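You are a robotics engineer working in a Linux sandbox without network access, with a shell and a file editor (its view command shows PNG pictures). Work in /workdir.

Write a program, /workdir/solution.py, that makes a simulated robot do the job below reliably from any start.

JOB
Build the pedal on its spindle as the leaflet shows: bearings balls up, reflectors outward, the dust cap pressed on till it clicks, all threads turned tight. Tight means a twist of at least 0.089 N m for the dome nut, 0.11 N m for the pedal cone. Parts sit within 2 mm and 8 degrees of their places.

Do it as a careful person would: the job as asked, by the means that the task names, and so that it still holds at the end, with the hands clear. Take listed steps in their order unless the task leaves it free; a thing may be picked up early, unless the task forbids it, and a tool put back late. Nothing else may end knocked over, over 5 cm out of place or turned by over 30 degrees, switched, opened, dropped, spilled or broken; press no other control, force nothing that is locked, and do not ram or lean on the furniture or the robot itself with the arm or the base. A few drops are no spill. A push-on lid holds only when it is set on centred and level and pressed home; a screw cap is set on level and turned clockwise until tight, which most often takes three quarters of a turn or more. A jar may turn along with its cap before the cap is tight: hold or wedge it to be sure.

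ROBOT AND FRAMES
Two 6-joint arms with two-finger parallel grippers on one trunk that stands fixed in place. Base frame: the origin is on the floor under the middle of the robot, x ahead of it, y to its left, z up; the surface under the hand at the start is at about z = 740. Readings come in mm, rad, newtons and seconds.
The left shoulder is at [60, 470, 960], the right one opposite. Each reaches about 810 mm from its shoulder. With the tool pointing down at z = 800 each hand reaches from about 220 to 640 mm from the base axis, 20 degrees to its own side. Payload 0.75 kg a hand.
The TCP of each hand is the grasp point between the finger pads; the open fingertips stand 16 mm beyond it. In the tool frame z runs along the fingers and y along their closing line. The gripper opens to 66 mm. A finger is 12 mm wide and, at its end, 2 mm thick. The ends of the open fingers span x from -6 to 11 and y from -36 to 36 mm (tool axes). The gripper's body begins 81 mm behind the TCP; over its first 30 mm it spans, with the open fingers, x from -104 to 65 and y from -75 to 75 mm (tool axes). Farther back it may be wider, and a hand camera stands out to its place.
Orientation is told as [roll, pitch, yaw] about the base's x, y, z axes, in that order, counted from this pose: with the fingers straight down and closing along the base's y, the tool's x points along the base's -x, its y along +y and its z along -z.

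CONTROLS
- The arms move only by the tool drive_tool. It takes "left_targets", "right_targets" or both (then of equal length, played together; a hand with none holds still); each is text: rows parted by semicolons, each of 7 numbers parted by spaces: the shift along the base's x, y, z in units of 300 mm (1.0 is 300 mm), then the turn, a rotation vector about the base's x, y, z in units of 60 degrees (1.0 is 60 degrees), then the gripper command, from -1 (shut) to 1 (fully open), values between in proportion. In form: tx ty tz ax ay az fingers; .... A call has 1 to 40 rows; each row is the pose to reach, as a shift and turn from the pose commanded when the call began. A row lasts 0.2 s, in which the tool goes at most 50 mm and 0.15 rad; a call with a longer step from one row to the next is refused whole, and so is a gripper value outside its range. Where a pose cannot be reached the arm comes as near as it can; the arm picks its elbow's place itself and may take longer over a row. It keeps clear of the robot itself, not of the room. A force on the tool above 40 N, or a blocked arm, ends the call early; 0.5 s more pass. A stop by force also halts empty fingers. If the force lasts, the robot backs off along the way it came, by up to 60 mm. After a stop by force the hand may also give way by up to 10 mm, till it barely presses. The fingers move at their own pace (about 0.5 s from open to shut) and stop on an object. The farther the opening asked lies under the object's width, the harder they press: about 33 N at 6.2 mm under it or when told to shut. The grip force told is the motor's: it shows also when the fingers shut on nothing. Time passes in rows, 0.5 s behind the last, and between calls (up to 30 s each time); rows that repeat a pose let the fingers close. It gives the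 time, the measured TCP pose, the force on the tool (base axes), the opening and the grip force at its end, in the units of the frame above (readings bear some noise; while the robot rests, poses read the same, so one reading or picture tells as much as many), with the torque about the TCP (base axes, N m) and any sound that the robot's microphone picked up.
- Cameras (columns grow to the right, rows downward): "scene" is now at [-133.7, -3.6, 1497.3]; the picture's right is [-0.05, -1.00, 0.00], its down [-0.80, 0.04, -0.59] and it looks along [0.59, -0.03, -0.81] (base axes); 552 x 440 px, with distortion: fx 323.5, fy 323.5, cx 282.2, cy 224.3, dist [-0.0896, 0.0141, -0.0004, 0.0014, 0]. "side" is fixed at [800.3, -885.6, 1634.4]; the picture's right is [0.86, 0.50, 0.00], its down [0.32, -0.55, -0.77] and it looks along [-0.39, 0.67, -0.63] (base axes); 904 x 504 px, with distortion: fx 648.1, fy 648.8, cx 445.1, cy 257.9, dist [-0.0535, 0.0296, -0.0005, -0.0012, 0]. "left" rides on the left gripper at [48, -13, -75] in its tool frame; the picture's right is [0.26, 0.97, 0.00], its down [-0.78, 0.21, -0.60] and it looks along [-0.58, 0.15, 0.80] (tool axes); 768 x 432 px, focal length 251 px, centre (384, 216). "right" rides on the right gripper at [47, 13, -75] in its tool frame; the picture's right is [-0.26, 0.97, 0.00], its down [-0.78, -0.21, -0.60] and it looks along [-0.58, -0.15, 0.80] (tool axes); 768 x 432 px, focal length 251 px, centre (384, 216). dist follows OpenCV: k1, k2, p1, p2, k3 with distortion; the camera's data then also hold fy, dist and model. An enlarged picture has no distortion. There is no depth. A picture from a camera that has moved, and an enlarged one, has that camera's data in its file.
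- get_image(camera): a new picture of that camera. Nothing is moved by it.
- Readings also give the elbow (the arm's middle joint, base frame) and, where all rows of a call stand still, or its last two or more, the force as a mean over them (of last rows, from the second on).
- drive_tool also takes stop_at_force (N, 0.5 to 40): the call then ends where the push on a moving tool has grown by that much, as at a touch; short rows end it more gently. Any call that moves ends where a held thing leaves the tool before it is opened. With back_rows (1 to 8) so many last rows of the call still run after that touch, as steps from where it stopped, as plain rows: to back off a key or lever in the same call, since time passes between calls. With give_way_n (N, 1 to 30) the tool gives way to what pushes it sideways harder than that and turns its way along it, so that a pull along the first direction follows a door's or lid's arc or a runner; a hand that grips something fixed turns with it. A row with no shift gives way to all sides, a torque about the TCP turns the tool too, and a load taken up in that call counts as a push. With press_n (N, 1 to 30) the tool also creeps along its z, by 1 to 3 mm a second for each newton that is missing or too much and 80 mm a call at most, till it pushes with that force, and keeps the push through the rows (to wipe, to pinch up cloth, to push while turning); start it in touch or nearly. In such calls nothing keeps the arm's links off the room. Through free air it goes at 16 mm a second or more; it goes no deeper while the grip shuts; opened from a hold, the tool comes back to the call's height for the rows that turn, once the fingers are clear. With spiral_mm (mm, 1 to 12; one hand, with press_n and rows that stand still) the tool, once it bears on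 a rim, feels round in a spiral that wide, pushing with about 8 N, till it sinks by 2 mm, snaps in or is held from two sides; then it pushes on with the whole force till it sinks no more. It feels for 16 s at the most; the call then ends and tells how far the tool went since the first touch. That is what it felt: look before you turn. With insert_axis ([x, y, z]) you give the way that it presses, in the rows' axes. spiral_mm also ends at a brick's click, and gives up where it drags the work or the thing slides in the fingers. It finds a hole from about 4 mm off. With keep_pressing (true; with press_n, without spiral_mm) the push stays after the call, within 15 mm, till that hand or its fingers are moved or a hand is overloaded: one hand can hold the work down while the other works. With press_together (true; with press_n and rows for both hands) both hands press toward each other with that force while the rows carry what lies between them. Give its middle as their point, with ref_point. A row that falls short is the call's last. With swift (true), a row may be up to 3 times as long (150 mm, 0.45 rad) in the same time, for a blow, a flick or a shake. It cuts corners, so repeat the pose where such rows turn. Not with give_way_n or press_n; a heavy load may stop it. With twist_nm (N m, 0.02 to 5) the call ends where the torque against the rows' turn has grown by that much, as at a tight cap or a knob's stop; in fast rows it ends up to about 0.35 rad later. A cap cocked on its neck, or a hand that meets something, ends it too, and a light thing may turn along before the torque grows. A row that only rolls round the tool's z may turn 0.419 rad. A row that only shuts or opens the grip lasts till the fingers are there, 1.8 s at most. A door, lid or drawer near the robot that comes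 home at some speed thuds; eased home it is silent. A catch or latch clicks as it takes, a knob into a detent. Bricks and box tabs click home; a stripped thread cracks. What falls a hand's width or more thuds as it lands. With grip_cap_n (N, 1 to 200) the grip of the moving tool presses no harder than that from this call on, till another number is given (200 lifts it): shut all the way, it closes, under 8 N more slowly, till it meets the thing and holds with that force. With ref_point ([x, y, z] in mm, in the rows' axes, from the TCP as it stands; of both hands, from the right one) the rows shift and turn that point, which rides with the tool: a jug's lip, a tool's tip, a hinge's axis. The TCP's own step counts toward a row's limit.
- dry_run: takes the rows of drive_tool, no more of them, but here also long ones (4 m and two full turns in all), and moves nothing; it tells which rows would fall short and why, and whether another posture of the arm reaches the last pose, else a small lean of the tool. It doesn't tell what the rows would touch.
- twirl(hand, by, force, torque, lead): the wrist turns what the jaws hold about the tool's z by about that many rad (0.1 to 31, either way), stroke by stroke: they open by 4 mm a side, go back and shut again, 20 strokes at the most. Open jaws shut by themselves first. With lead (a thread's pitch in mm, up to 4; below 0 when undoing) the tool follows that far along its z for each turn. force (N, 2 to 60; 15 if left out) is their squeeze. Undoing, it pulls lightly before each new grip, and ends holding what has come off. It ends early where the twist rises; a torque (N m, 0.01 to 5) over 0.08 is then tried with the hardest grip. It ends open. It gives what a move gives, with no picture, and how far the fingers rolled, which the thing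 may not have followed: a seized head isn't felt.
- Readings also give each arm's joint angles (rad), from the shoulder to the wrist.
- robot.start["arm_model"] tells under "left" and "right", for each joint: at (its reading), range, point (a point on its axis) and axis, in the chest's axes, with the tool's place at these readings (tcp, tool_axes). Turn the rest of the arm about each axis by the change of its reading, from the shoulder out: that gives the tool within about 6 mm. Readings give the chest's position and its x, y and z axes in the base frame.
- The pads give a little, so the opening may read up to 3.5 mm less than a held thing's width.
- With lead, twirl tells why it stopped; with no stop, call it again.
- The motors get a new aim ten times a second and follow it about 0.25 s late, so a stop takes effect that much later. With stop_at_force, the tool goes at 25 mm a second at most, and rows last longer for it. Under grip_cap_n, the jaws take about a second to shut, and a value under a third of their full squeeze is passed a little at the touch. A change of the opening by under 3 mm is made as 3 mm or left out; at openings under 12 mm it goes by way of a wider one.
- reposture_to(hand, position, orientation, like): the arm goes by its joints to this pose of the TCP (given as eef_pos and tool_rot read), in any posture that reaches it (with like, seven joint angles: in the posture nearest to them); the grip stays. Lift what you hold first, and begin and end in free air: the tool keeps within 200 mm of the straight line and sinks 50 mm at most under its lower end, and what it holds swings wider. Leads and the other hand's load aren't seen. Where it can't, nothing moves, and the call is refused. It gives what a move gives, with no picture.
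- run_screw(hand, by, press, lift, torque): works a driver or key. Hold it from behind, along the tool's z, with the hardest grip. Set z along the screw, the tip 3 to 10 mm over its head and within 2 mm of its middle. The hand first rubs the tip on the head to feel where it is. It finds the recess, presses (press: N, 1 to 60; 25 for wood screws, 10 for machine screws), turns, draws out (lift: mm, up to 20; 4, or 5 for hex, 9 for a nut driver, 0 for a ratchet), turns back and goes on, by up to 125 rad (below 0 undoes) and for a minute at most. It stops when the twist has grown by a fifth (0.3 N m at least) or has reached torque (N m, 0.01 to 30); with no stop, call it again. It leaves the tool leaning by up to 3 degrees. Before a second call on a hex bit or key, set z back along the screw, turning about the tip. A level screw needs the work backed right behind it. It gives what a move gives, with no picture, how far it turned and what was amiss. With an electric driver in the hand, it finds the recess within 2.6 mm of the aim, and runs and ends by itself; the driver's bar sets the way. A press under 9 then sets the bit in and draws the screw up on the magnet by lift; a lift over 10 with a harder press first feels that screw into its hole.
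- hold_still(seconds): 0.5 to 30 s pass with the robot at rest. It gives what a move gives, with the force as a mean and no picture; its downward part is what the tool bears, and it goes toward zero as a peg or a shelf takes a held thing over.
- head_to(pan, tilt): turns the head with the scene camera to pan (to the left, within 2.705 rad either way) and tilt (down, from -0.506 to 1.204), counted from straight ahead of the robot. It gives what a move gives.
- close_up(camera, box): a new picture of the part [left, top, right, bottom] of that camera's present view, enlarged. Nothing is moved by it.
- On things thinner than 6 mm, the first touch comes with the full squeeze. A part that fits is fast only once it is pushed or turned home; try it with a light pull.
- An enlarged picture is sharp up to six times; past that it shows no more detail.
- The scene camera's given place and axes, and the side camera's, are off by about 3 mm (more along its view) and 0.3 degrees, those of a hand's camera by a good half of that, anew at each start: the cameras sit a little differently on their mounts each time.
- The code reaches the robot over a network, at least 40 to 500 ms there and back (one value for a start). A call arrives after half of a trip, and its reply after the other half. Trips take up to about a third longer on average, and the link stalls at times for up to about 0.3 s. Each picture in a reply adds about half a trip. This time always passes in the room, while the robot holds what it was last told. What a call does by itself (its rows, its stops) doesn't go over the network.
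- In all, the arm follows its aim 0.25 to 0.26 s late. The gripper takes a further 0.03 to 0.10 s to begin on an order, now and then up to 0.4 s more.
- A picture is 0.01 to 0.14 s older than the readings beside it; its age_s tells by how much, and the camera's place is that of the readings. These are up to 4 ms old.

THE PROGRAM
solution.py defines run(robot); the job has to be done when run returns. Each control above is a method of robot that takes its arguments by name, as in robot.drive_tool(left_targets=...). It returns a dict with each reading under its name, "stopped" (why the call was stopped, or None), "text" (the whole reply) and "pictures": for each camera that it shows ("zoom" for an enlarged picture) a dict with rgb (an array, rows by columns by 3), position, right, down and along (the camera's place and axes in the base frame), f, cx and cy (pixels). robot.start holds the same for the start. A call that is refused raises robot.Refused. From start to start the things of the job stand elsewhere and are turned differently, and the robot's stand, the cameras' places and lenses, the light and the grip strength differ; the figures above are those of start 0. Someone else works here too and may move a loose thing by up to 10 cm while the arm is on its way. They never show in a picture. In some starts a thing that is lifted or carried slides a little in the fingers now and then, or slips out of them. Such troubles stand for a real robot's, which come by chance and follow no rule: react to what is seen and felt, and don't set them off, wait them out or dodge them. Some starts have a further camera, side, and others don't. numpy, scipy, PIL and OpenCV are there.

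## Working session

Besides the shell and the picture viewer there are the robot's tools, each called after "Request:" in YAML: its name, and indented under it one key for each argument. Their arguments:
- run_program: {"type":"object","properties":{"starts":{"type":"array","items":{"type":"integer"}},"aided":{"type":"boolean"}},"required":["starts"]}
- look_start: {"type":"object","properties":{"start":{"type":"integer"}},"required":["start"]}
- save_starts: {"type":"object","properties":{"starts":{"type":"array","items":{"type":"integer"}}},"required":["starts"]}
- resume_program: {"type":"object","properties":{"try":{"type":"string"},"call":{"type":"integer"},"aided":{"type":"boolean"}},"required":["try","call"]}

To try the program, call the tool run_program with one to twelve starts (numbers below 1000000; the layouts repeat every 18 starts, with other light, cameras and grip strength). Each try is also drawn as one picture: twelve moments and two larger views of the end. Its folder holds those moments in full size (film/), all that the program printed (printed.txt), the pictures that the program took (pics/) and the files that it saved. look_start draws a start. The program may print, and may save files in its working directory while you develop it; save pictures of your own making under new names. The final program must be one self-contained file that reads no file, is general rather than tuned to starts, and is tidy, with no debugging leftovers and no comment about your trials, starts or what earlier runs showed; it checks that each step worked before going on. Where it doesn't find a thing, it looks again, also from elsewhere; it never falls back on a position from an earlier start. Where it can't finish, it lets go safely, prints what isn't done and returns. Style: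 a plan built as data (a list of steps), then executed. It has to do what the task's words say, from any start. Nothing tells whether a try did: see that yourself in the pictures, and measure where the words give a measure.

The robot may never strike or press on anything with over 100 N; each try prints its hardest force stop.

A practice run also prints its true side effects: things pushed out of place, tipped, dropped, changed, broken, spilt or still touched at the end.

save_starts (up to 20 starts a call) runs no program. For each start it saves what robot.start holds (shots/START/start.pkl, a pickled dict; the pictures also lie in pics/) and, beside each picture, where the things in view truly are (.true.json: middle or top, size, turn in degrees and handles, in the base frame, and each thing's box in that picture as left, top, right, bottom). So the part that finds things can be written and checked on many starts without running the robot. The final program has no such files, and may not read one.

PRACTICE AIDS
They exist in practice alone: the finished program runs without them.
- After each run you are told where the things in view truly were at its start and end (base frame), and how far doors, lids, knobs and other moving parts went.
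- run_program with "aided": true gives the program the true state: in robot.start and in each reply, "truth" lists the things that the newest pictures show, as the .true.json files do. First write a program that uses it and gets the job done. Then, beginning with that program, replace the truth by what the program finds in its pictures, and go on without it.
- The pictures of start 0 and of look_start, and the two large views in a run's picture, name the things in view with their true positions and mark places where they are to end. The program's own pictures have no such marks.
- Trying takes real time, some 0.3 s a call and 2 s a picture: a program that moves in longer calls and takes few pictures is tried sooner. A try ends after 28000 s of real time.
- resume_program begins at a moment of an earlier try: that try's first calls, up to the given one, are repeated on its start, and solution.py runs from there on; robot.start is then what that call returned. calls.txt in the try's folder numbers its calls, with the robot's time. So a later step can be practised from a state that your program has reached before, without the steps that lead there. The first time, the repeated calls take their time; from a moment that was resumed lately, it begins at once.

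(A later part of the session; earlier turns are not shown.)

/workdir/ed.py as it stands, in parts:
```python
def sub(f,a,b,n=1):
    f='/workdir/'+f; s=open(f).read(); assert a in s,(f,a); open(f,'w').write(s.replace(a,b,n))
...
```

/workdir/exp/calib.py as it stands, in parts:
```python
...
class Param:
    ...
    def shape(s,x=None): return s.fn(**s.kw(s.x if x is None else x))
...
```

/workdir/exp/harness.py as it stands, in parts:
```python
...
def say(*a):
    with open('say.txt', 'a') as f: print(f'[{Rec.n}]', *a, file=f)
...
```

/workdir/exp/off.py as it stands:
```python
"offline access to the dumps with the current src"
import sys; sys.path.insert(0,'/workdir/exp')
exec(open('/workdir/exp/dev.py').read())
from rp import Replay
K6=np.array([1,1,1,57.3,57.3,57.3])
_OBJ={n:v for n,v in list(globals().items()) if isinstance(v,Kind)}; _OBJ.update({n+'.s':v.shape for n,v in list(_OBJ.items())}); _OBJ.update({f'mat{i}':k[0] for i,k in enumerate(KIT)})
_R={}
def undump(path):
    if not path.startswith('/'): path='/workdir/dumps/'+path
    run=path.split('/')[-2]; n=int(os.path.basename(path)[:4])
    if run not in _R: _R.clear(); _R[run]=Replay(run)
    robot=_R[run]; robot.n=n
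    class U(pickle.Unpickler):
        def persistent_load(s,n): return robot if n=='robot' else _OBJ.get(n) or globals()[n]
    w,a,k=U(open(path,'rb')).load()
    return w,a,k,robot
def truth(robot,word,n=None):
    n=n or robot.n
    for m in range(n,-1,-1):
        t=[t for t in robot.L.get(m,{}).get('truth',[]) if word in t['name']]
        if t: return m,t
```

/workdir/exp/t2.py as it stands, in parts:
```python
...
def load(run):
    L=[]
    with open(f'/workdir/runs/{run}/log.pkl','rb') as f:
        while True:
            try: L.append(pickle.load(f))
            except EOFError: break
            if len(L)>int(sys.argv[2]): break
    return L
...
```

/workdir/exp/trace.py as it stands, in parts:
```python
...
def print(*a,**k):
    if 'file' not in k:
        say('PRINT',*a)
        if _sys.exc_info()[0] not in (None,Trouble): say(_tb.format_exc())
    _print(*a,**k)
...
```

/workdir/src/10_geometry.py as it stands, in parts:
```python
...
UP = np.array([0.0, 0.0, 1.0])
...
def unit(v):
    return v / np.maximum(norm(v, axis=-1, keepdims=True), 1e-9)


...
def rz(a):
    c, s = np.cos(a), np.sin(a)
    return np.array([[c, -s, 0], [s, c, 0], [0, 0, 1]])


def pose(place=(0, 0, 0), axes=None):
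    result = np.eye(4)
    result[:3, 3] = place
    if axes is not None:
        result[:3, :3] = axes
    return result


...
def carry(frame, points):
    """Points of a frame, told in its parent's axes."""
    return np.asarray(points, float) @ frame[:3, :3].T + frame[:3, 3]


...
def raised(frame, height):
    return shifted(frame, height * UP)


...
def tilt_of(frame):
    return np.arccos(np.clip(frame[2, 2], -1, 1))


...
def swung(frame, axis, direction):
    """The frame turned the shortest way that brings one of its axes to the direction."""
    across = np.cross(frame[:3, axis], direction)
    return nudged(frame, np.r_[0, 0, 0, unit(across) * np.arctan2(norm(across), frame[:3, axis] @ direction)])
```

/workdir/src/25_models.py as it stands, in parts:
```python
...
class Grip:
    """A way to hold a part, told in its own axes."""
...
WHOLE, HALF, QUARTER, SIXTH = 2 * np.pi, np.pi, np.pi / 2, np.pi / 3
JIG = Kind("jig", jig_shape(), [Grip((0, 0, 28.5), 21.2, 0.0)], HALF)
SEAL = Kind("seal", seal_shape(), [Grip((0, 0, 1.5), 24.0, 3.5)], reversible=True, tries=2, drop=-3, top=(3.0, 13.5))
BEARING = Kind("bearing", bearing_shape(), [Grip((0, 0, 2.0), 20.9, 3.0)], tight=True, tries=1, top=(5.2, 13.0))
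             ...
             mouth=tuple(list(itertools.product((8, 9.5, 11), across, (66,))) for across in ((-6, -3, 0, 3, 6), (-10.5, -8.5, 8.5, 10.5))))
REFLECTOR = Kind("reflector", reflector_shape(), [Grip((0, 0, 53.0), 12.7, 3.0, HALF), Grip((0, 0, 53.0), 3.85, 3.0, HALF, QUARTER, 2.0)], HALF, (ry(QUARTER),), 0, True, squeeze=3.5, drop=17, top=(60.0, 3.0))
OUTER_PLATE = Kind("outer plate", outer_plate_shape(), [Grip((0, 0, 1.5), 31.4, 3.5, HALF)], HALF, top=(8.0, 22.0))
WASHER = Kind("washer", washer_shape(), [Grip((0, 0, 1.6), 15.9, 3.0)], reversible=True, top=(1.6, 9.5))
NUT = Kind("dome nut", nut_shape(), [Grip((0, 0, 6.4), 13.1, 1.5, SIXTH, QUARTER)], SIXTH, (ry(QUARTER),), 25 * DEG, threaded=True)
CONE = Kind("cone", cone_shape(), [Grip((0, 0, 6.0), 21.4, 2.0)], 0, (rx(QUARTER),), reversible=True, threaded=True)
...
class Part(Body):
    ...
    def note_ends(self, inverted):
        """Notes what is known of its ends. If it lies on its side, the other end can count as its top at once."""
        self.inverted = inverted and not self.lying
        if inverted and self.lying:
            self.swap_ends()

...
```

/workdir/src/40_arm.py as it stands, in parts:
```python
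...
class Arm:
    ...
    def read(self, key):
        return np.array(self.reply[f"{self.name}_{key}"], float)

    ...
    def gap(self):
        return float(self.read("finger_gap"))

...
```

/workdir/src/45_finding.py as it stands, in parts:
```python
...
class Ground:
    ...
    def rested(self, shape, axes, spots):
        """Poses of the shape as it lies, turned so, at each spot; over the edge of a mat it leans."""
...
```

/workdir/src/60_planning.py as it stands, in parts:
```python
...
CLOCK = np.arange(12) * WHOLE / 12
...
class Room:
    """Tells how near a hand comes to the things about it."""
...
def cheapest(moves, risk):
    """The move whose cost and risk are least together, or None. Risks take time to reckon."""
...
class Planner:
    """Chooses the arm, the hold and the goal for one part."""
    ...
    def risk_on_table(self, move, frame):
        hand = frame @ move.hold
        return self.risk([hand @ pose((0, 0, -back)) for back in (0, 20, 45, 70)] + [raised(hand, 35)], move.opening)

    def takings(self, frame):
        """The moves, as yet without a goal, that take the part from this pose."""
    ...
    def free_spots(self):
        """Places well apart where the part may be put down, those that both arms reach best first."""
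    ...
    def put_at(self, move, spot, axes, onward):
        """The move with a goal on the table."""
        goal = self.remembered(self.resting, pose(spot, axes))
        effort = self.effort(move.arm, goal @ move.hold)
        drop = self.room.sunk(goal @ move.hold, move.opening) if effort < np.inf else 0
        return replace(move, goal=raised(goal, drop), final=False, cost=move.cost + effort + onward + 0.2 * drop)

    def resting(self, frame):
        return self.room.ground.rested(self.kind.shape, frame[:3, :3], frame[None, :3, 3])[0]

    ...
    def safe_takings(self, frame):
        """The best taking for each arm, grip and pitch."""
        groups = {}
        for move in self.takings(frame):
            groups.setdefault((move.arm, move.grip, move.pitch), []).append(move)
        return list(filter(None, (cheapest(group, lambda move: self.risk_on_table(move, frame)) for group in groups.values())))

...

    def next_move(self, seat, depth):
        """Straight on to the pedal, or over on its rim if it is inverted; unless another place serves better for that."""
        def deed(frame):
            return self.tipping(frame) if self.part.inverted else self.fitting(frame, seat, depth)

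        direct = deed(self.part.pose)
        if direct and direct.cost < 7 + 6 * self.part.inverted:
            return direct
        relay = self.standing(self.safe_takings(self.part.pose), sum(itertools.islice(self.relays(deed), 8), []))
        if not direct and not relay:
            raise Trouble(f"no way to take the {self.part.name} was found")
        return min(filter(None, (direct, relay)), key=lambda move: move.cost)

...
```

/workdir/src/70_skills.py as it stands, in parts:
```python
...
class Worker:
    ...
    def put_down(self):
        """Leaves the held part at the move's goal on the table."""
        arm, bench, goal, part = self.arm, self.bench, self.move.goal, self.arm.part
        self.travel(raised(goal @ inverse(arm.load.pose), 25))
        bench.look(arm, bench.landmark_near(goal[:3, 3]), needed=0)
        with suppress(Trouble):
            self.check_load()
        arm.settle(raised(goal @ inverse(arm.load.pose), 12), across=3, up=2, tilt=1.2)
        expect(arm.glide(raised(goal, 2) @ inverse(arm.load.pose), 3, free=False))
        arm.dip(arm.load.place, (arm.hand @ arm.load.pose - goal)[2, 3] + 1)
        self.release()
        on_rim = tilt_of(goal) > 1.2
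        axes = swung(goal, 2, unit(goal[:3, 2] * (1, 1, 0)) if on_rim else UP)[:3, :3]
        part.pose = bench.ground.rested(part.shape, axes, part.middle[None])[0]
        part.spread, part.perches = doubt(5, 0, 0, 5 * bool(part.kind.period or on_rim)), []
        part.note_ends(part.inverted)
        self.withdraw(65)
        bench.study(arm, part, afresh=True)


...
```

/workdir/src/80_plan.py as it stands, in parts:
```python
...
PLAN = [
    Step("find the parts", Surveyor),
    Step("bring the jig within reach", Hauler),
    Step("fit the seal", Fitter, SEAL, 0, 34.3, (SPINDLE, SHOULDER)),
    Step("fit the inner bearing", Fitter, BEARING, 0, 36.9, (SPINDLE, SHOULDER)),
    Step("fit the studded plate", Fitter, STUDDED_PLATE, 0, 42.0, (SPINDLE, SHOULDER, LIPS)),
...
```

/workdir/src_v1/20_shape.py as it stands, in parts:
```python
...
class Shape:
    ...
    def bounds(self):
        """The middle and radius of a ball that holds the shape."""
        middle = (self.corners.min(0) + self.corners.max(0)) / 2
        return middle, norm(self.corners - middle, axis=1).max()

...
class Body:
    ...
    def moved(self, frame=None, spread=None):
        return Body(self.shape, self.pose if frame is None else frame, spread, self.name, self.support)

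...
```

```bash
cd /workdir/exp && cat > p5.py <<'E'
"p5.py N steps..: planner on randomly dropped parts"
exec(open('/workdir/exp/off.py').read())
import glob,re
def snap(path):
    class U(pickle.Unpickler):
        def persistent_load(s,n): return None if n=='robot' else _OBJ.get(n) or globals()[n]
    return U(open(path,'rb')).load()[0]
rng=np.random.default_rng(1)
for st in map(int,sys.argv[2:]):
    F=[f'{d}/snap_{m[1]}.pkl' for d in sorted(glob.glob('/workdir/runs/041*')) for m in re.finditer(rf'\[(\d+)\] ===== {st} ',open(d+'/say.txt').read())]
    step=PLAN[st]; kind=step.kind; out=[]; t0=time.process_time()
    for i in range(int(sys.argv[1])):
        rng=np.random.default_rng(i+100*st)
        b=snap(F[i%len(F)]); part=step.worker(b,step).part; room=Room(b,part)
        ways=list(kind.sides) or [np.eye(3)]; p0=part.place
        while True:
            u=rng.random(); spot=p0*u+b.jig.place*(1-u)+np.r_[rng.normal(0,35,2),0]
            part.pose=b.ground.rested(kind.shape,rz(rng.random()*7)@ways[rng.integers(len(ways))],spot[None])[0]
            if room.gap(part.moved(raised(part.pose,1)),5)>0.3 and spot[0]>230: break
        s=f'({spot[0]:.0f},{spot[1]:.0f},{np.degrees(np.arctan2(part.pose[1,2],part.pose[0,2])):.0f})'
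        try:
            for k in range(5):
                m=Planner(b,part).next_move(b.jig.pose@step.seat,step.depth); s+=f'{m.arm.name[0]}{m.cost:.0f}'
                if m.final: break
                g=m.goal; on=tilt_of(g)>1.2
                part.pose=b.ground.rested(part.shape,swung(g,2,unit(g[:3,2]*(1,1,0)) if on else UP)[:3,:3],carry(g,part.shape.bounds[0])[None])[0]; part.note_ends(part.inverted)
            else: s+='LOOP'
        except Trouble: s+='FAIL'
        out.append(s)
    print(kind.name,f'fail {sum("FAIL" in s or "LOOP" in s for s in out)}/{len(out)} cpu {time.process_time()-t0:.0f}',*out,flush=True)
E
timeout 550 python3 p5.py 12 2 3 4 5 6 8 10 11 13 16 17
```

```text
seal fail 10/12 cpu 30 (290,-140,85)r4 (371,-124,79)r4 (323,-110,0)FAIL (392,-10,0)FAIL (361,-121,0)FAIL (423,-45,0)FAIL (341,-58,0)FAIL (440,-49,0)FAIL (396,-142,0)FAIL (322,51,0)FAIL (254,-148,0)FAIL (398,-102,0)FAIL
bearing fail 0/12 cpu 2 (269,-166,175)r2 (284,-158,0)r2 (343,-273,0)r2 (352,-112,0)r2 (380,-171,0)r2 (320,-93,-180)r3 (323,-155,0)r2 (399,-104,0)r2 (330,-48,0)l3 (335,-106,0)r2 (406,-61,0)r4 (268,-104,0)r4
studded plate fail 3/12 cpu 20 (505,51,-51)FAIL (420,166,156)l7l0 (488,64,-155)r9r0 (473,120,157)l7l0 (456,91,100)l8l1 (584,291,-97)l8l0 (594,323,-90)l7l0 (412,123,81)l7l1 (461,283,-66)l8l0 (458,128,-79)FAIL (452,86,92)l10l1 (491,73,-51)FAIL
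barrel fail 3/12 cpu 9 (378,63,-99)FAIL (541,210,134)l7 (436,117,-84)FAIL (392,231,57)l6 (524,58,-73)r7 (422,247,41)l7 (353,86,-32)l11 (439,109,110)l8 (305,319,-130)l9 (365,171,2)l10 (343,91,77)l7 (404,190,-112)FAIL
tread block fail 6/12 cpu 13 (302,142,-139)FAIL (489,152,-133)l10l1 (287,78,-22)FAIL (324,137,-7)FAIL (452,-17,-52)r12r1 (336,273,-69)l9l1 (505,138,85)l9r1 (387,147,-86)FAIL (392,228,79)l8l0 (265,150,69)l10l1 (413,67,-66)FAIL (372,36,1)FAIL
reflector fail 12/12 cpu 13 (341,-111,30)FAIL (466,-266,-149)FAIL (478,-364,47)FAIL (449,-250,39)FAIL (451,-155,-17)FAIL (353,-113,-36)FAIL (380,-121,176)FAIL (464,-180,-42)FAIL (411,50,133)FAIL (337,-237,105)FAIL (607,-161,11)FAIL (392,-147,124)FAIL
outer plate fail 1/12 cpu 1 (320,203,0)l1 (460,254,0)FAIL (300,142,180)l1 (391,289,0)l1 (410,163,177)l4 (345,277,0)l1 (269,127,0)l3 (366,150,-76)l1 (244,126,174)l3 (317,257,-168)l1 (312,256,171)l2 (378,108,-169)l1
washer fail 2/12 cpu 3 (313,-88,0)FAIL (310,-282,0)r2 (397,-221,0)r2 (282,-96,0)FAIL (394,-229,0)r2 (336,-198,0)r1 (278,-179,0)r2 (444,-187,0)r2 (276,-228,0)r2 (465,-201,0)r2 (329,-160,0)r1 (367,-297,0)r2
dome nut fail 12/12 cpu 11 (327,-240,27)FAIL (395,-102,95)FAIL (456,-77,-132)FAIL (381,-163,109)FAIL (432,-242,23)FAIL (478,-131,-128)FAIL (399,-46,-88)FAIL (285,-263,-99)FAIL (565,-160,-167)FAIL (292,-201,41)FAIL (455,-172,-6)FAIL (390,-110,-10)FAIL
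cone fail 3/12 cpu 22 (368,-12,-165)FAIL (242,-149,152)r10r0 (327,-380,-44)r6r0 (442,-251,88)r9r0 (463,-443,-104)r6r0 (419,-242,-131)r6r0 (354,-66,123)FAIL (324,-241,172)r7r0 (416,-142,2)r6r0 (340,-88,32)FAIL (306,-301,-144)r8r0 (320,-106,48)r10r0
dust cap fail 0/12 cpu 3 (384,-72,0)r1 (398,-59,0)r1 (376,-154,90)r1 (416,-141,0)r0 (507,-219,0)r0 (515,-260,0)r0 (452,-171,0)r0 (419,-296,-2)r1 (477,-78,102)r2 (344,-120,0)r1 (415,-36,0)r1 (358,-144,90)r1
```

```bash
cd /workdir && grep -h "PLAN seal\|PLAN bearing" runs/041*/say.txt | cut -c1-110 | sort -k3,3 | awk '{print $3,$4,$6,$8,$11,$NF}' | tr '\n' ';'; python3 - <<'E'
from ed import *
f='src/25_models.py'
sub(f,'tries=2, drop=-3,','tries=2,',1)
sub(f,'Grip((0, 0, 53.0), 12.7, 3.0, HALF)','Grip((0, 0, 53.0), 12.7, 4.6, HALF)',1)
sub(f,'[Grip((0, 0, 6.4), 13.1, 1.5, SIXTH, QUARTER)]','[Grip((0, 0, 6.4), 13.1, 1.5, SIXTH, QUARTER), Grip((0, 0, 4.5), 15.1, 1.5, SIXTH, 0, 3.0, False)]',1)
f='src/60_planning.py'
sub(f,'''    def next_move(self, seat, depth):''','''    def turning(self, frame):
        """The best move that leaves a lying part where it can be taken by its top end."""
        moves, options = self.safe_takings(frame), []
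        for spot, yaw in itertools.product(itertools.islice(self.free_spots(), 8), CLOCK):
            axes = rz(yaw) @ frame[:3, :3]
            there = self.resting(pose(spot, axes))
            sequel = cheapest([move for move in self.takings(there) if abs(move.pitch) < 0.9 + self.kind.tip / 2],
                              lambda move: self.risk_on_table(move, there))
            options += [self.put_at(move, spot, axes, sequel.cost) for move in moves if sequel]
        return cheapest(options, lambda move: self.risk_on_table(move, move.goal))

    def next_move(self, seat, depth):''',1)
sub(f,'''        if not direct and not relay:
            raise''','''        if not direct and not relay and self.part.lying:
            relay = self.turning(self.part.pose)
        if not direct and not relay:
            raise''',1)
sub('src/70_skills.py','''unit(goal[:3, 2] * (1, 1, 0)) if on_rim else UP''','''unit(goal[:3, 2] * (1, 1, 0) + part.kind.sides[0][2, 2] * UP) if on_rim else UP''',1)
E
cd exp;  sed -i 's/unit(g\[:3,2\]\*(1,1,0))/unit(g[:3,2]*(1,1,0)+kind.sides[0][2,2]*UP)/' p5.py; (timeout 550 python3 p5.py 12 2 4 5 > /tmp/a.log &  timeout 550 python3 p5.py 12 6 8 13 16; wait; cat /tmp/a.log)
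```

```text
bearing: right pitch0 lean-0 lean0 cpu;bearing: right pitch0 lean0 lean0 cp;bearing: right pitch-10 lean-10 lean-10 1.;bearing: right pitch0 lean-0 lean0 c;bearing: left pitch10 lean10 lean10 1.7;bearing: right pitch0 lean0 lean0 cp;bearing: right pitch0 lean-0 lean0 c;bearing: right pitch0 lean-0 lean0 cpu;bearing: right pitch0 lean0 lean0 cpu;bearing: right pitch0 lean0 lean0 cp;bearing: right pitch0 lean-0 lean0 cp;bearing: right pitch0 lean0 lean0 cp;bearing: right pitch0 lean0 lean0 cpu;bearing: right pitch0 lean0 lean0 cpu;bearing: right pitch0 lean0 lean0 cpu;bearing: right pitch0 lean0 lean0 cpu;bearing: right pitch0 lean-0 lean0 cp;bearing: right pitch0 lean4 lean0 cpu;bearing: right pitch0 lean-0 lean0 cpu;bearing: right pitch0 lean-0 lean0 cpu;bearing: right pitch0 lean-0 lean0 cp;seal: right pitch30 lean30 lean30 cpu;seal: right pitch30 lean30 lean30 cpu;seal: right pitch30 lean30 lean30 cpu;seal: left pitch30 lean30 lean30 cpu;seal: right pitch30 lean30 lean30 cpu;seal: right pitch30 lean30 lean30 cpu;seal: right pitch30 lean30 lean30 cpu;seal: right pitch30 lean30 lean30 cpu;seal: right pitch30 lean30 lean30 0;seal: right pitch30 lean30 lean30 cpu;seal: right pitch30 lean30 lean30 cpu;seal: right pitch30 lean30 lean30 0;tread block fail 2/12 cpu 19 (302,142,-139)l8r6 (489,152,-133)l10l1 (287,78,-22)l7l10l1 (324,137,-7)FAIL (452,-17,-52)r12r1 (336,273,-69)l9l1 (505,138,85)l9r1 (387,147,-86)l7l9l1 (392,228,79)l8l0 (265,150,69)l10l1 (413,67,-66)FAIL (372,36,1)l6r8r0
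reflector fail 8/12 cpu 16 (341,-111,30)r13r1 (466,-266,-149)FAIL (478,-364,47)FAIL (449,-250,39)r12r0 (451,-155,-17)FAIL (353,-113,-36)r13r1 (380,-121,176)FAIL (464,-180,-42)FAIL (411,50,133)FAIL (337,-237,105)r13r0 (607,-161,11)FAIL (392,-147,124)FAIL
dome nut fail 3/12 cpu 20 (327,-240,27)r10r0 (395,-102,95)FAIL (456,-77,-132)FAIL (381,-163,109)r11r-0 (432,-242,23)r11r0 (478,-131,-128)r16r0 (399,-46,-88)r12r0 (285,-263,-99)r12r0 (565,-160,-167)r11r0 (292,-201,41)r10r0 (455,-172,-6)FAIL (390,-110,-10)r11r1
cone fail 2/12 cpu 31 (368,-12,-165)r3l7r0 (242,-149,152)r10r0 (327,-380,-44)r6r0 (442,-251,88)r9r0 (463,-443,-104)r6r0 (419,-242,-131)r6r0 (354,-66,123)FAIL (324,-241,172)r7r0 (416,-142,2)r6r0 (340,-88,32)FAIL (306,-301,-144)r8r0 (320,-106,48)r10r0
seal fail 0/12 cpu 2 (290,-140,85)r3 (371,-124,79)r3 (323,-110,0)r3 (392,-10,0)r3 (361,-121,0)r3 (423,-45,0)r3 (341,-58,0)r4 (440,-49,0)r3 (396,-142,0)r3 (322,51,0)l3 (254,-148,0)r5 (398,-102,0)r3
studded plate fail 3/12 cpu 23 (505,51,-51)FAIL (420,166,156)l7l0 (488,64,-155)r9r0 (473,120,157)l7l0 (456,91,100)l8l1 (584,291,-97)l8l0 (594,323,-90)l7l0 (412,123,81)l7l1 (461,283,-66)l8l0 (458,128,-79)FAIL (452,86,92)l10l1 (491,73,-51)FAIL
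barrel fail 1/12 cpu 13 (378,63,-99)l5r6 (541,210,134)l7 (436,117,-84)FAIL (392,231,57)l6 (524,58,-73)r7 (422,247,41)l7 (353,86,-32)l11 (439,109,110)l8 (305,319,-130)l9 (365,171,2)l10 (343,91,77)l7 (404,190,-112)l3r6
```

```bash
cd /workdir; ls; wc -l src/*.py; ls dumps; cat /tmp/d1.log 2>/dev/null | tail -5; ps aux | grep python | head
```

```text
build.sh
cache
dumps
ed.py
exp
pics
runs
shots
solution.py
src
src_v1
start0
tools_mont.py
up.py
v
   127 src/10_geometry.py
   233 src/20_shape.py
   267 src/25_models.py
   278 src/30_fit.py
   361 src/40_arm.py
   132 src/45_finding.py
   177 src/50_bench.py
   270 src/60_planning.py
   606 src/70_skills.py
    61 src/80_plan.py
  2512 total
039_start1
039_start11
039_start13
039_start2
039_start3
039_start4
039_start5
039_start7
041_start62
041_start64
041_start69
041_start70
agent    10789  0.0  0.0   4320  2688 ?        S    13:18   0:00 grep python
```

```bash
cd /workdir; sed -n 1,330p src/70_skills.py
```

```text
# ---------------------------------------------------------------- handling things

ATTEMPTS = 7
CRUISE = TABLE + 170      # at this height the fingers pass over all the parts and the spindle


class Worker:
    """Carries out one step of the plan, looking as it goes. It finds both arms parked and leaves them so."""

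    def __init__(self, bench, step):
        self.bench, self.step = bench, step
        self.arm, self.move = bench.arms[0], None

    def work(self):
        raise NotImplementedError

    def carry_out(self):
        """Does the work, starting over after each mishap. Tells whether it got done."""
        mishaps = (Trouble, self.bench.robot.Refused, ValueError)
        for attempt in range(ATTEMPTS):
            try:
                if attempt:
                    self.recover(attempt)
                self.work()
                self.park()
                return True
            except mishaps as mishap:
                print(f"{self.step.title}: {mishap}")
        for action in (self.unload, self.park):
            with suppress(*mishaps):
                action()
        return False

    def unload(self):
        self.release()

    def recover(self, attempt):
        self.unload()
        self.park()
        self.bench.track_landmarks()

    def travel(self, goal):
        """A quick move to the goal by the lowest way that keeps clear of everything."""
        arm, room = self.arm, Room(self.bench)
        ends, routes = (arm.hand, goal), []

        def margin(q):
            hand = arm.linkage.real(arm.linkage.forward(q))
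            wanted = min(20, *(0.4 * norm(difference(hand, end) * [1, 1, 0.5, 80, 80, 80]) for end in ends))
            return min(room.gaps(hand, max(arm.gap, arm.opening), arm.load)) - wanted

        lowest = CRUISE if norm((goal - arm.hand)[:2, 3]) > 100 else min(end[2, 3] for end in ends)
        for level, inward in itertools.product(np.r_[lowest, lowest + 20:1030:25], (0, 60)):
            vias = [shifted(end, (-inward * (end[0, 3] > 380), 0, max(0, level - end[2, 3]))) for end in ends]
            path = arm.route(*[via for via, end in zip(vias, ends) if norm(via - end) > 1], goal)
            routes.append((min(map(margin, path[:-2]), default=0), path))
            if routes[-1][0] >= 0:
                break
        expect(arm.follow(max(routes, key=lambda route: route[0])[1]))

    def withdraw(self, distance):
        expect(self.arm.glide(self.arm.hand @ pose((0, 0, -distance)), 9))

    def park(self):
        arm = self.arm
        if not arm.load and Room(self.bench).gaps(arm.hand, arm.gap)[0] < 6:
            self.withdraw(30)
        if norm(arm.hand - arm.home) > 60:
            self.travel(arm.home)
        arm.go_home()

    def use(self, arm):
        if arm is not self.arm and norm(self.arm.hand - self.arm.home) > 60:
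            self.park()
        if arm is not self.arm or norm(arm.hand - arm.home) < 60:
            arm.go_home()       # a stop of the other arm may have shifted its aim
        self.arm = arm

    def scout(self, part):
        """Looks for a part from straight above with the hands' cameras, first where it was last."""
        bench = self.bench
        areas = [np.array([x, y, TABLE]) for x, y in (part.place[:2], *itertools.product((290, 440, 590), range(-480, 481, 160)))]
        for middle in sorted(areas, key=lambda area: norm(area - part.place)):
            views = [(arm, pose(middle + 290 * UP, tool_axes(azimuth, 0.15)) @ inverse(arm.mount))
                     for arm in bench.arms for azimuth in np.arange(24) * WHOLE / 24]
            arm, hand = min(views, key=lambda view: view[0].linkage.strain(view[1]))
            if arm.linkage.strain(hand) < np.inf and min(Room(bench).gaps(hand, FULL_OPENING)) > 20:
                self.use(arm)
                arm.opening = FULL_OPENING
                self.travel(hand)
                body = bench.match(part, bench.look(arm, bench.landmark_near(middle), middle + box(210, 220, 0), 0))
                if body.support > FOUND:
                    return part.adopt(body)
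        raise Trouble(f"the {part.name} was not found")

    def approach(self, part, plan):
        """Brings a hand before the part, and plans anew until the part lies as the plan took it to."""
        for _ in range(4):
            self.move, planned, inverted = plan(), part.corners, part.inverted
            self.use(self.move.arm)
            self.arm.opening = self.move.opening + 12
            self.travel(part.pose @ self.move.hold @ pose((0, 0, -65)))
            self.bench.study(self.arm, part, afresh=True)
            moved = max(2 * KDTree(planned).query(part.corners)[0].max(), norm(planned - part.corners, axis=1).max())
            if moved < 8 and part.inverted == inverted:
                return
        raise Trouble(f"the {part.name} could not be made out")

    def grasp(self, part):
        arm, move = self.arm, self.move
        arm.opening = move.opening
        for back, across, up, tilt in ((20, 1.5, 4, 2), (0, 0.8, 0.3 + 0.25 * move.grip.slack, 1.2)):
            expect(arm.glide(part.pose @ move.hold @ pose((0, 0, -back - 2)), 10))
            self.bench.study(arm, part, afresh=False)
            arm.settle(part.pose @ move.hold @ pose((0, 0, -back)), across=across, up=up, tilt=tilt)
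        arm.set_fingers(move.grip.width - part.kind.squeeze)
        if not self.gripping or arm.gap > move.grip.width + 1.5:
            raise Trouble(f"the fingers missed the {part.name}")

    @property
    def gripping(self):
        """Whether the part keeps the fingers apart; they may have slackened without losing it."""
        return self.arm.gap > max(1.5, self.move.grip.width - (3.5 if self.arm.read("gripper_force") > 3 else 1.5))

    def pick(self, part, lift):
        self.grasp(part)
        arm, pinch = self.arm, pose(self.move.grip.point, self.move.hold[:3, :3])
        held = inverse(arm.hand) @ part.pose @ pinch
        held = pose(held[:3, 3] * (1, 0, 1), swung(held, 1, (0, 1, 0))[:3, :3]) @ inverse(pinch)
        arm.part, arm.load = part, part.moved(held)
        expect(arm.glide(raised(arm.hand, lift), 5))
        self.check_load(afresh=True)

    def check_load(self, sight=None, afresh=False):
        """Finds how the part sits between the fingers. It may slide and tip, but a large change must show clearly."""
        arm, load, grip = self.arm, self.arm.load, self.move.grip
        if not self.gripping:
            raise Trouble(f"the {load.name} left the fingers")
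        view = Sight([sight.pictures[-1] if sight else arm.picture(carry(arm.hand, load.surroundings(8)))], arm.mount)
        screens = fingers_at(arm.gap) + [body.moved(inverse(arm.hand) @ body.pose) for body in (self.bench.jig, *self.bench.fitted)]
        tip, proof = (0.6, 0.2) if grip.point[2] > 20 else (3, 0.1)
        play = doubt_at(np.diag([1.0, 0.25, 1.0, tip * DEG, 3 * DEG, DEG]) ** 2, load.place - carry(load.pose, grip.point))
        best = load.moved(spread=play / 100)
        fit([view], [best], screens, (3,))
        for doubtful in (1, 9):
            body = load.moved(spread=doubtful * play)
            gain = settle_on(view, [body], body, screens) - best.support
            if gain > min(0.1 * norm(body.place - load.place), proof) * (not afresh):
                best = body
            if best.support > 0.5:
                break
        if best.support < 0.35:
            raise Trouble(f"the {load.name} does not sit right in the fingers")
        load.pose, load.support = best.pose, best.support

    def release(self, opening=None):
        arm = self.arm
        if arm.part:
            arm.part.pose, arm.part.spread = arm.hand @ arm.load.pose, doubt(2, 2, 3, 3)
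        arm.part = arm.load = None
        if self.move:
            arm.set_fingers(opening or max(arm.opening, self.move.opening))

    def put_down(self):
        """Leaves the held part at the move's goal on the table."""
        arm, bench, goal, part = self.arm, self.bench, self.move.goal, self.arm.part
        self.travel(raised(goal @ inverse(arm.load.pose), 25))
        bench.look(arm, bench.landmark_near(goal[:3, 3]), needed=0)
        with suppress(Trouble):
            self.check_load()
        arm.settle(raised(goal @ inverse(arm.load.pose), 12), across=3, up=2, tilt=1.2)
        expect(arm.glide(raised(goal, 2) @ inverse(arm.load.pose), 3, free=False))
        arm.dip(arm.load.place, (arm.hand @ arm.load.pose - goal)[2, 3] + 1)
        self.release()
        on_rim = tilt_of(goal) > 1.2
        axes = swung(goal, 2, unit(goal[:3, 2] * (1, 1, 0) + part.kind.sides[0][2, 2] * UP) if on_rim else UP)[:3, :3]
        part.pose = bench.ground.rested(part.shape, axes, part.middle[None])[0]
        part.spread, part.perches = doubt(5, 0, 0, 5 * bool(part.kind.period or on_rim)), []
        part.note_ends(part.inverted)
        self.withdraw(65)
        bench.study(arm, part, afresh=True)


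class Surveyor(Worker):
    """Finds the things on the table."""

    def work(self):
        self.bench.survey()

    def recover(self, attempt):
        self.park()


class Hauler(Worker):
    """Slides the jig along the table, by its collar, to where the arms work well on it."""

    def work(self):
        for _ in range(6):
            move = Planner(self.bench, self.bench.jig).towing()
            if not move:
                break
            self.tow(move)

    def tow(self, move):
        jig = self.bench.jig
        self.approach(jig, lambda: move)
        self.grasp(jig)
        arm = self.arm
        start, hold = arm.hand, inverse(jig.pose) @ arm.hand
        for _ in range(2):
            way = (move.goal @ hold - arm.hand)[:3, 3] * (1, 1, 0)
            if norm(way) > 8 and arm.gap > move.grip.width - 1:
                goal = pose([*(arm.hand[:2, 3] + unit(way)[:2] * min(50, norm(way))), start[2, 3]], start[:3, :3])
                arm.glide(goal, 9, free=False, push=10 * unit(way) + 4 * UP)
        self.release()
        moved = arm.hand @ inverse(hold)
        jig.pose = upright(*moved[:2, 3], TABLE, yaw_of(moved))
        self.withdraw(100)
        self.park()
        self.bench.track_landmarks()


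# ---------------------------------------------------------------- fitting parts

HARDEST_PUSH = 32.0     # N
STROKE_END = 2.6        # the wrist turns threads between this angle and its opposite


def likeliest_hole(misses):
    """Where a hole most likely lies from where it was seen, given the places at which a part did not go in."""
    places = np.mgrid[-10:11, -10:11, 0:1].reshape(3, -1).T / 5

    def nearness(spot, spread=0.5):
        return np.exp(-0.5 * (norm((places - spot)[:, :2], axis=1) / spread) ** 2)

    belief = nearness(0, 0.6) * np.prod([1 - 0.7 * nearness(miss) for miss in misses], axis=0)
    return max(places, key=lambda spot: belief @ nearness(spot))


class Fitter(Worker):
    """Fetches a part, slips it on and presses it home."""

    def __init__(self, bench, step):
        super().__init__(bench, step)
        loose = [part for part in bench.parts if part.kind is step.kind and part.seat is None]
        self.part = max(loose, key=lambda part: part.found)
        self.site = None        # the part's seat on the jig, turned as the hand brings it
        self.seat = None        # and where that was last seen
        self.height = None      # how far above the seat the part was left, once it is on
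        self.delivery = None    # the move that took it toward the pedal, while it may be there

    def work(self):
        if self.height is None:
            if not self.arm.load:
                self.fetch()
            self.put_on()
        if self.part.seat is None:
            self.finish()
        self.part.pose, self.part.seat = self.bench.jig.pose @ self.site, self.site

    def fetch(self):
        """Takes the part up, by way of a better place on the table if need be."""
        bench, part, step = self.bench, self.part, self.step
        for _ in range(5):
            self.approach(part, lambda: Planner(bench, part).next_move(bench.jig.pose @ step.seat, step.depth))
            self.pick(part, 30 + step.depth * self.is_on(part.pose))
            if self.move.final:
                self.delivery, self.seat, self.site = self.move, self.move.goal, inverse(bench.jig.pose) @ self.move.goal
                return
            self.put_down()
        raise Trouble(f"the {part.name} could not be taken as it must go on")

    def is_on(self, frame, above=0.0):
        """Whether the part, at this pose, is on its spindle, stud or slot."""
        offset = (frame - self.bench.jig.pose @ self.step.seat)[:3, 3]
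        return norm(offset[:2]) < 3 and -3 < offset[2] < self.step.depth + above

    @property
    def carrying(self):
        return bool(self.arm.load) and self.gripping and not self.is_on(self.arm.hand @ self.arm.load.pose)

    def unload(self):
        if not self.carrying:
            return self.release()
        self.delivery, self.move = None, Planner(self.bench, self.part).putting_away(self.move)
        self.put_down()

    def recover(self, attempt):
        """Gets the hand clear, with the part if that may do, and finds out where things are."""
        bench, part = self.bench, self.part
        if not (self.carrying and self.move.final and attempt % 2):
            self.unload()
        self.park()
        was_on, self.height = self.height is not None, None
        bench.track_landmarks()
        if self.arm.load or part.seat is not None:
            return
        if self.delivery and self.seen_on():
            if not was_on or part.kind.threaded or part.kind.tight:
                self.height = max(0, part.corners[:, 2].max() - carry(self.seat, part.shape.corners)[:, 2].max())
            return
        self.park()
        if not bench.seek(part, bench.glance(around(part.place, 130))) or attempt % 3 == 0:
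            self.scout(part)

    def seen_on(self):
        """Goes to look whether the part has stayed on the pedal."""
        self.move, self.seat, last = self.delivery, self.bench.jig.pose @ self.site, self.part.pose
        self.use(self.move.arm)
        self.travel(raised(self.seat, self.step.depth + 25) @ self.move.hold)
        if self.unseated(self.step.depth) == np.inf or not self.is_on(self.part.pose, 2):
            self.delivery, self.part.pose = None, last
        return bool(self.delivery)

    def inspect(self):
        """Looks at the held part and at what it goes on."""
        arm, bench = self.arm, self.bench
        held = arm.load.moved(arm.hand @ arm.load.pose)
        sight = bench.look(arm, bench.jig, np.vstack([held.surroundings(6), around(held.place - 8 * UP, 20)]))
        self.check_load(sight)
        guide, self.seat = bench.guide(self.step), bench.jig.pose @ self.site
        if guide is not bench.jig:
            nominal = bench.jig.pose @ guide.seat
            last, guide.pose = guide.pose, nominal
            seen = bench.refit(sight, guide, doubt(0.5, 0.15, 0.2, 2))
            guide.pose = seen.pose if seen.support > 0.5 else last
            self.seat = guide.pose @ inverse(nominal) @ self.seat

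    @property
    def offset(self):
```

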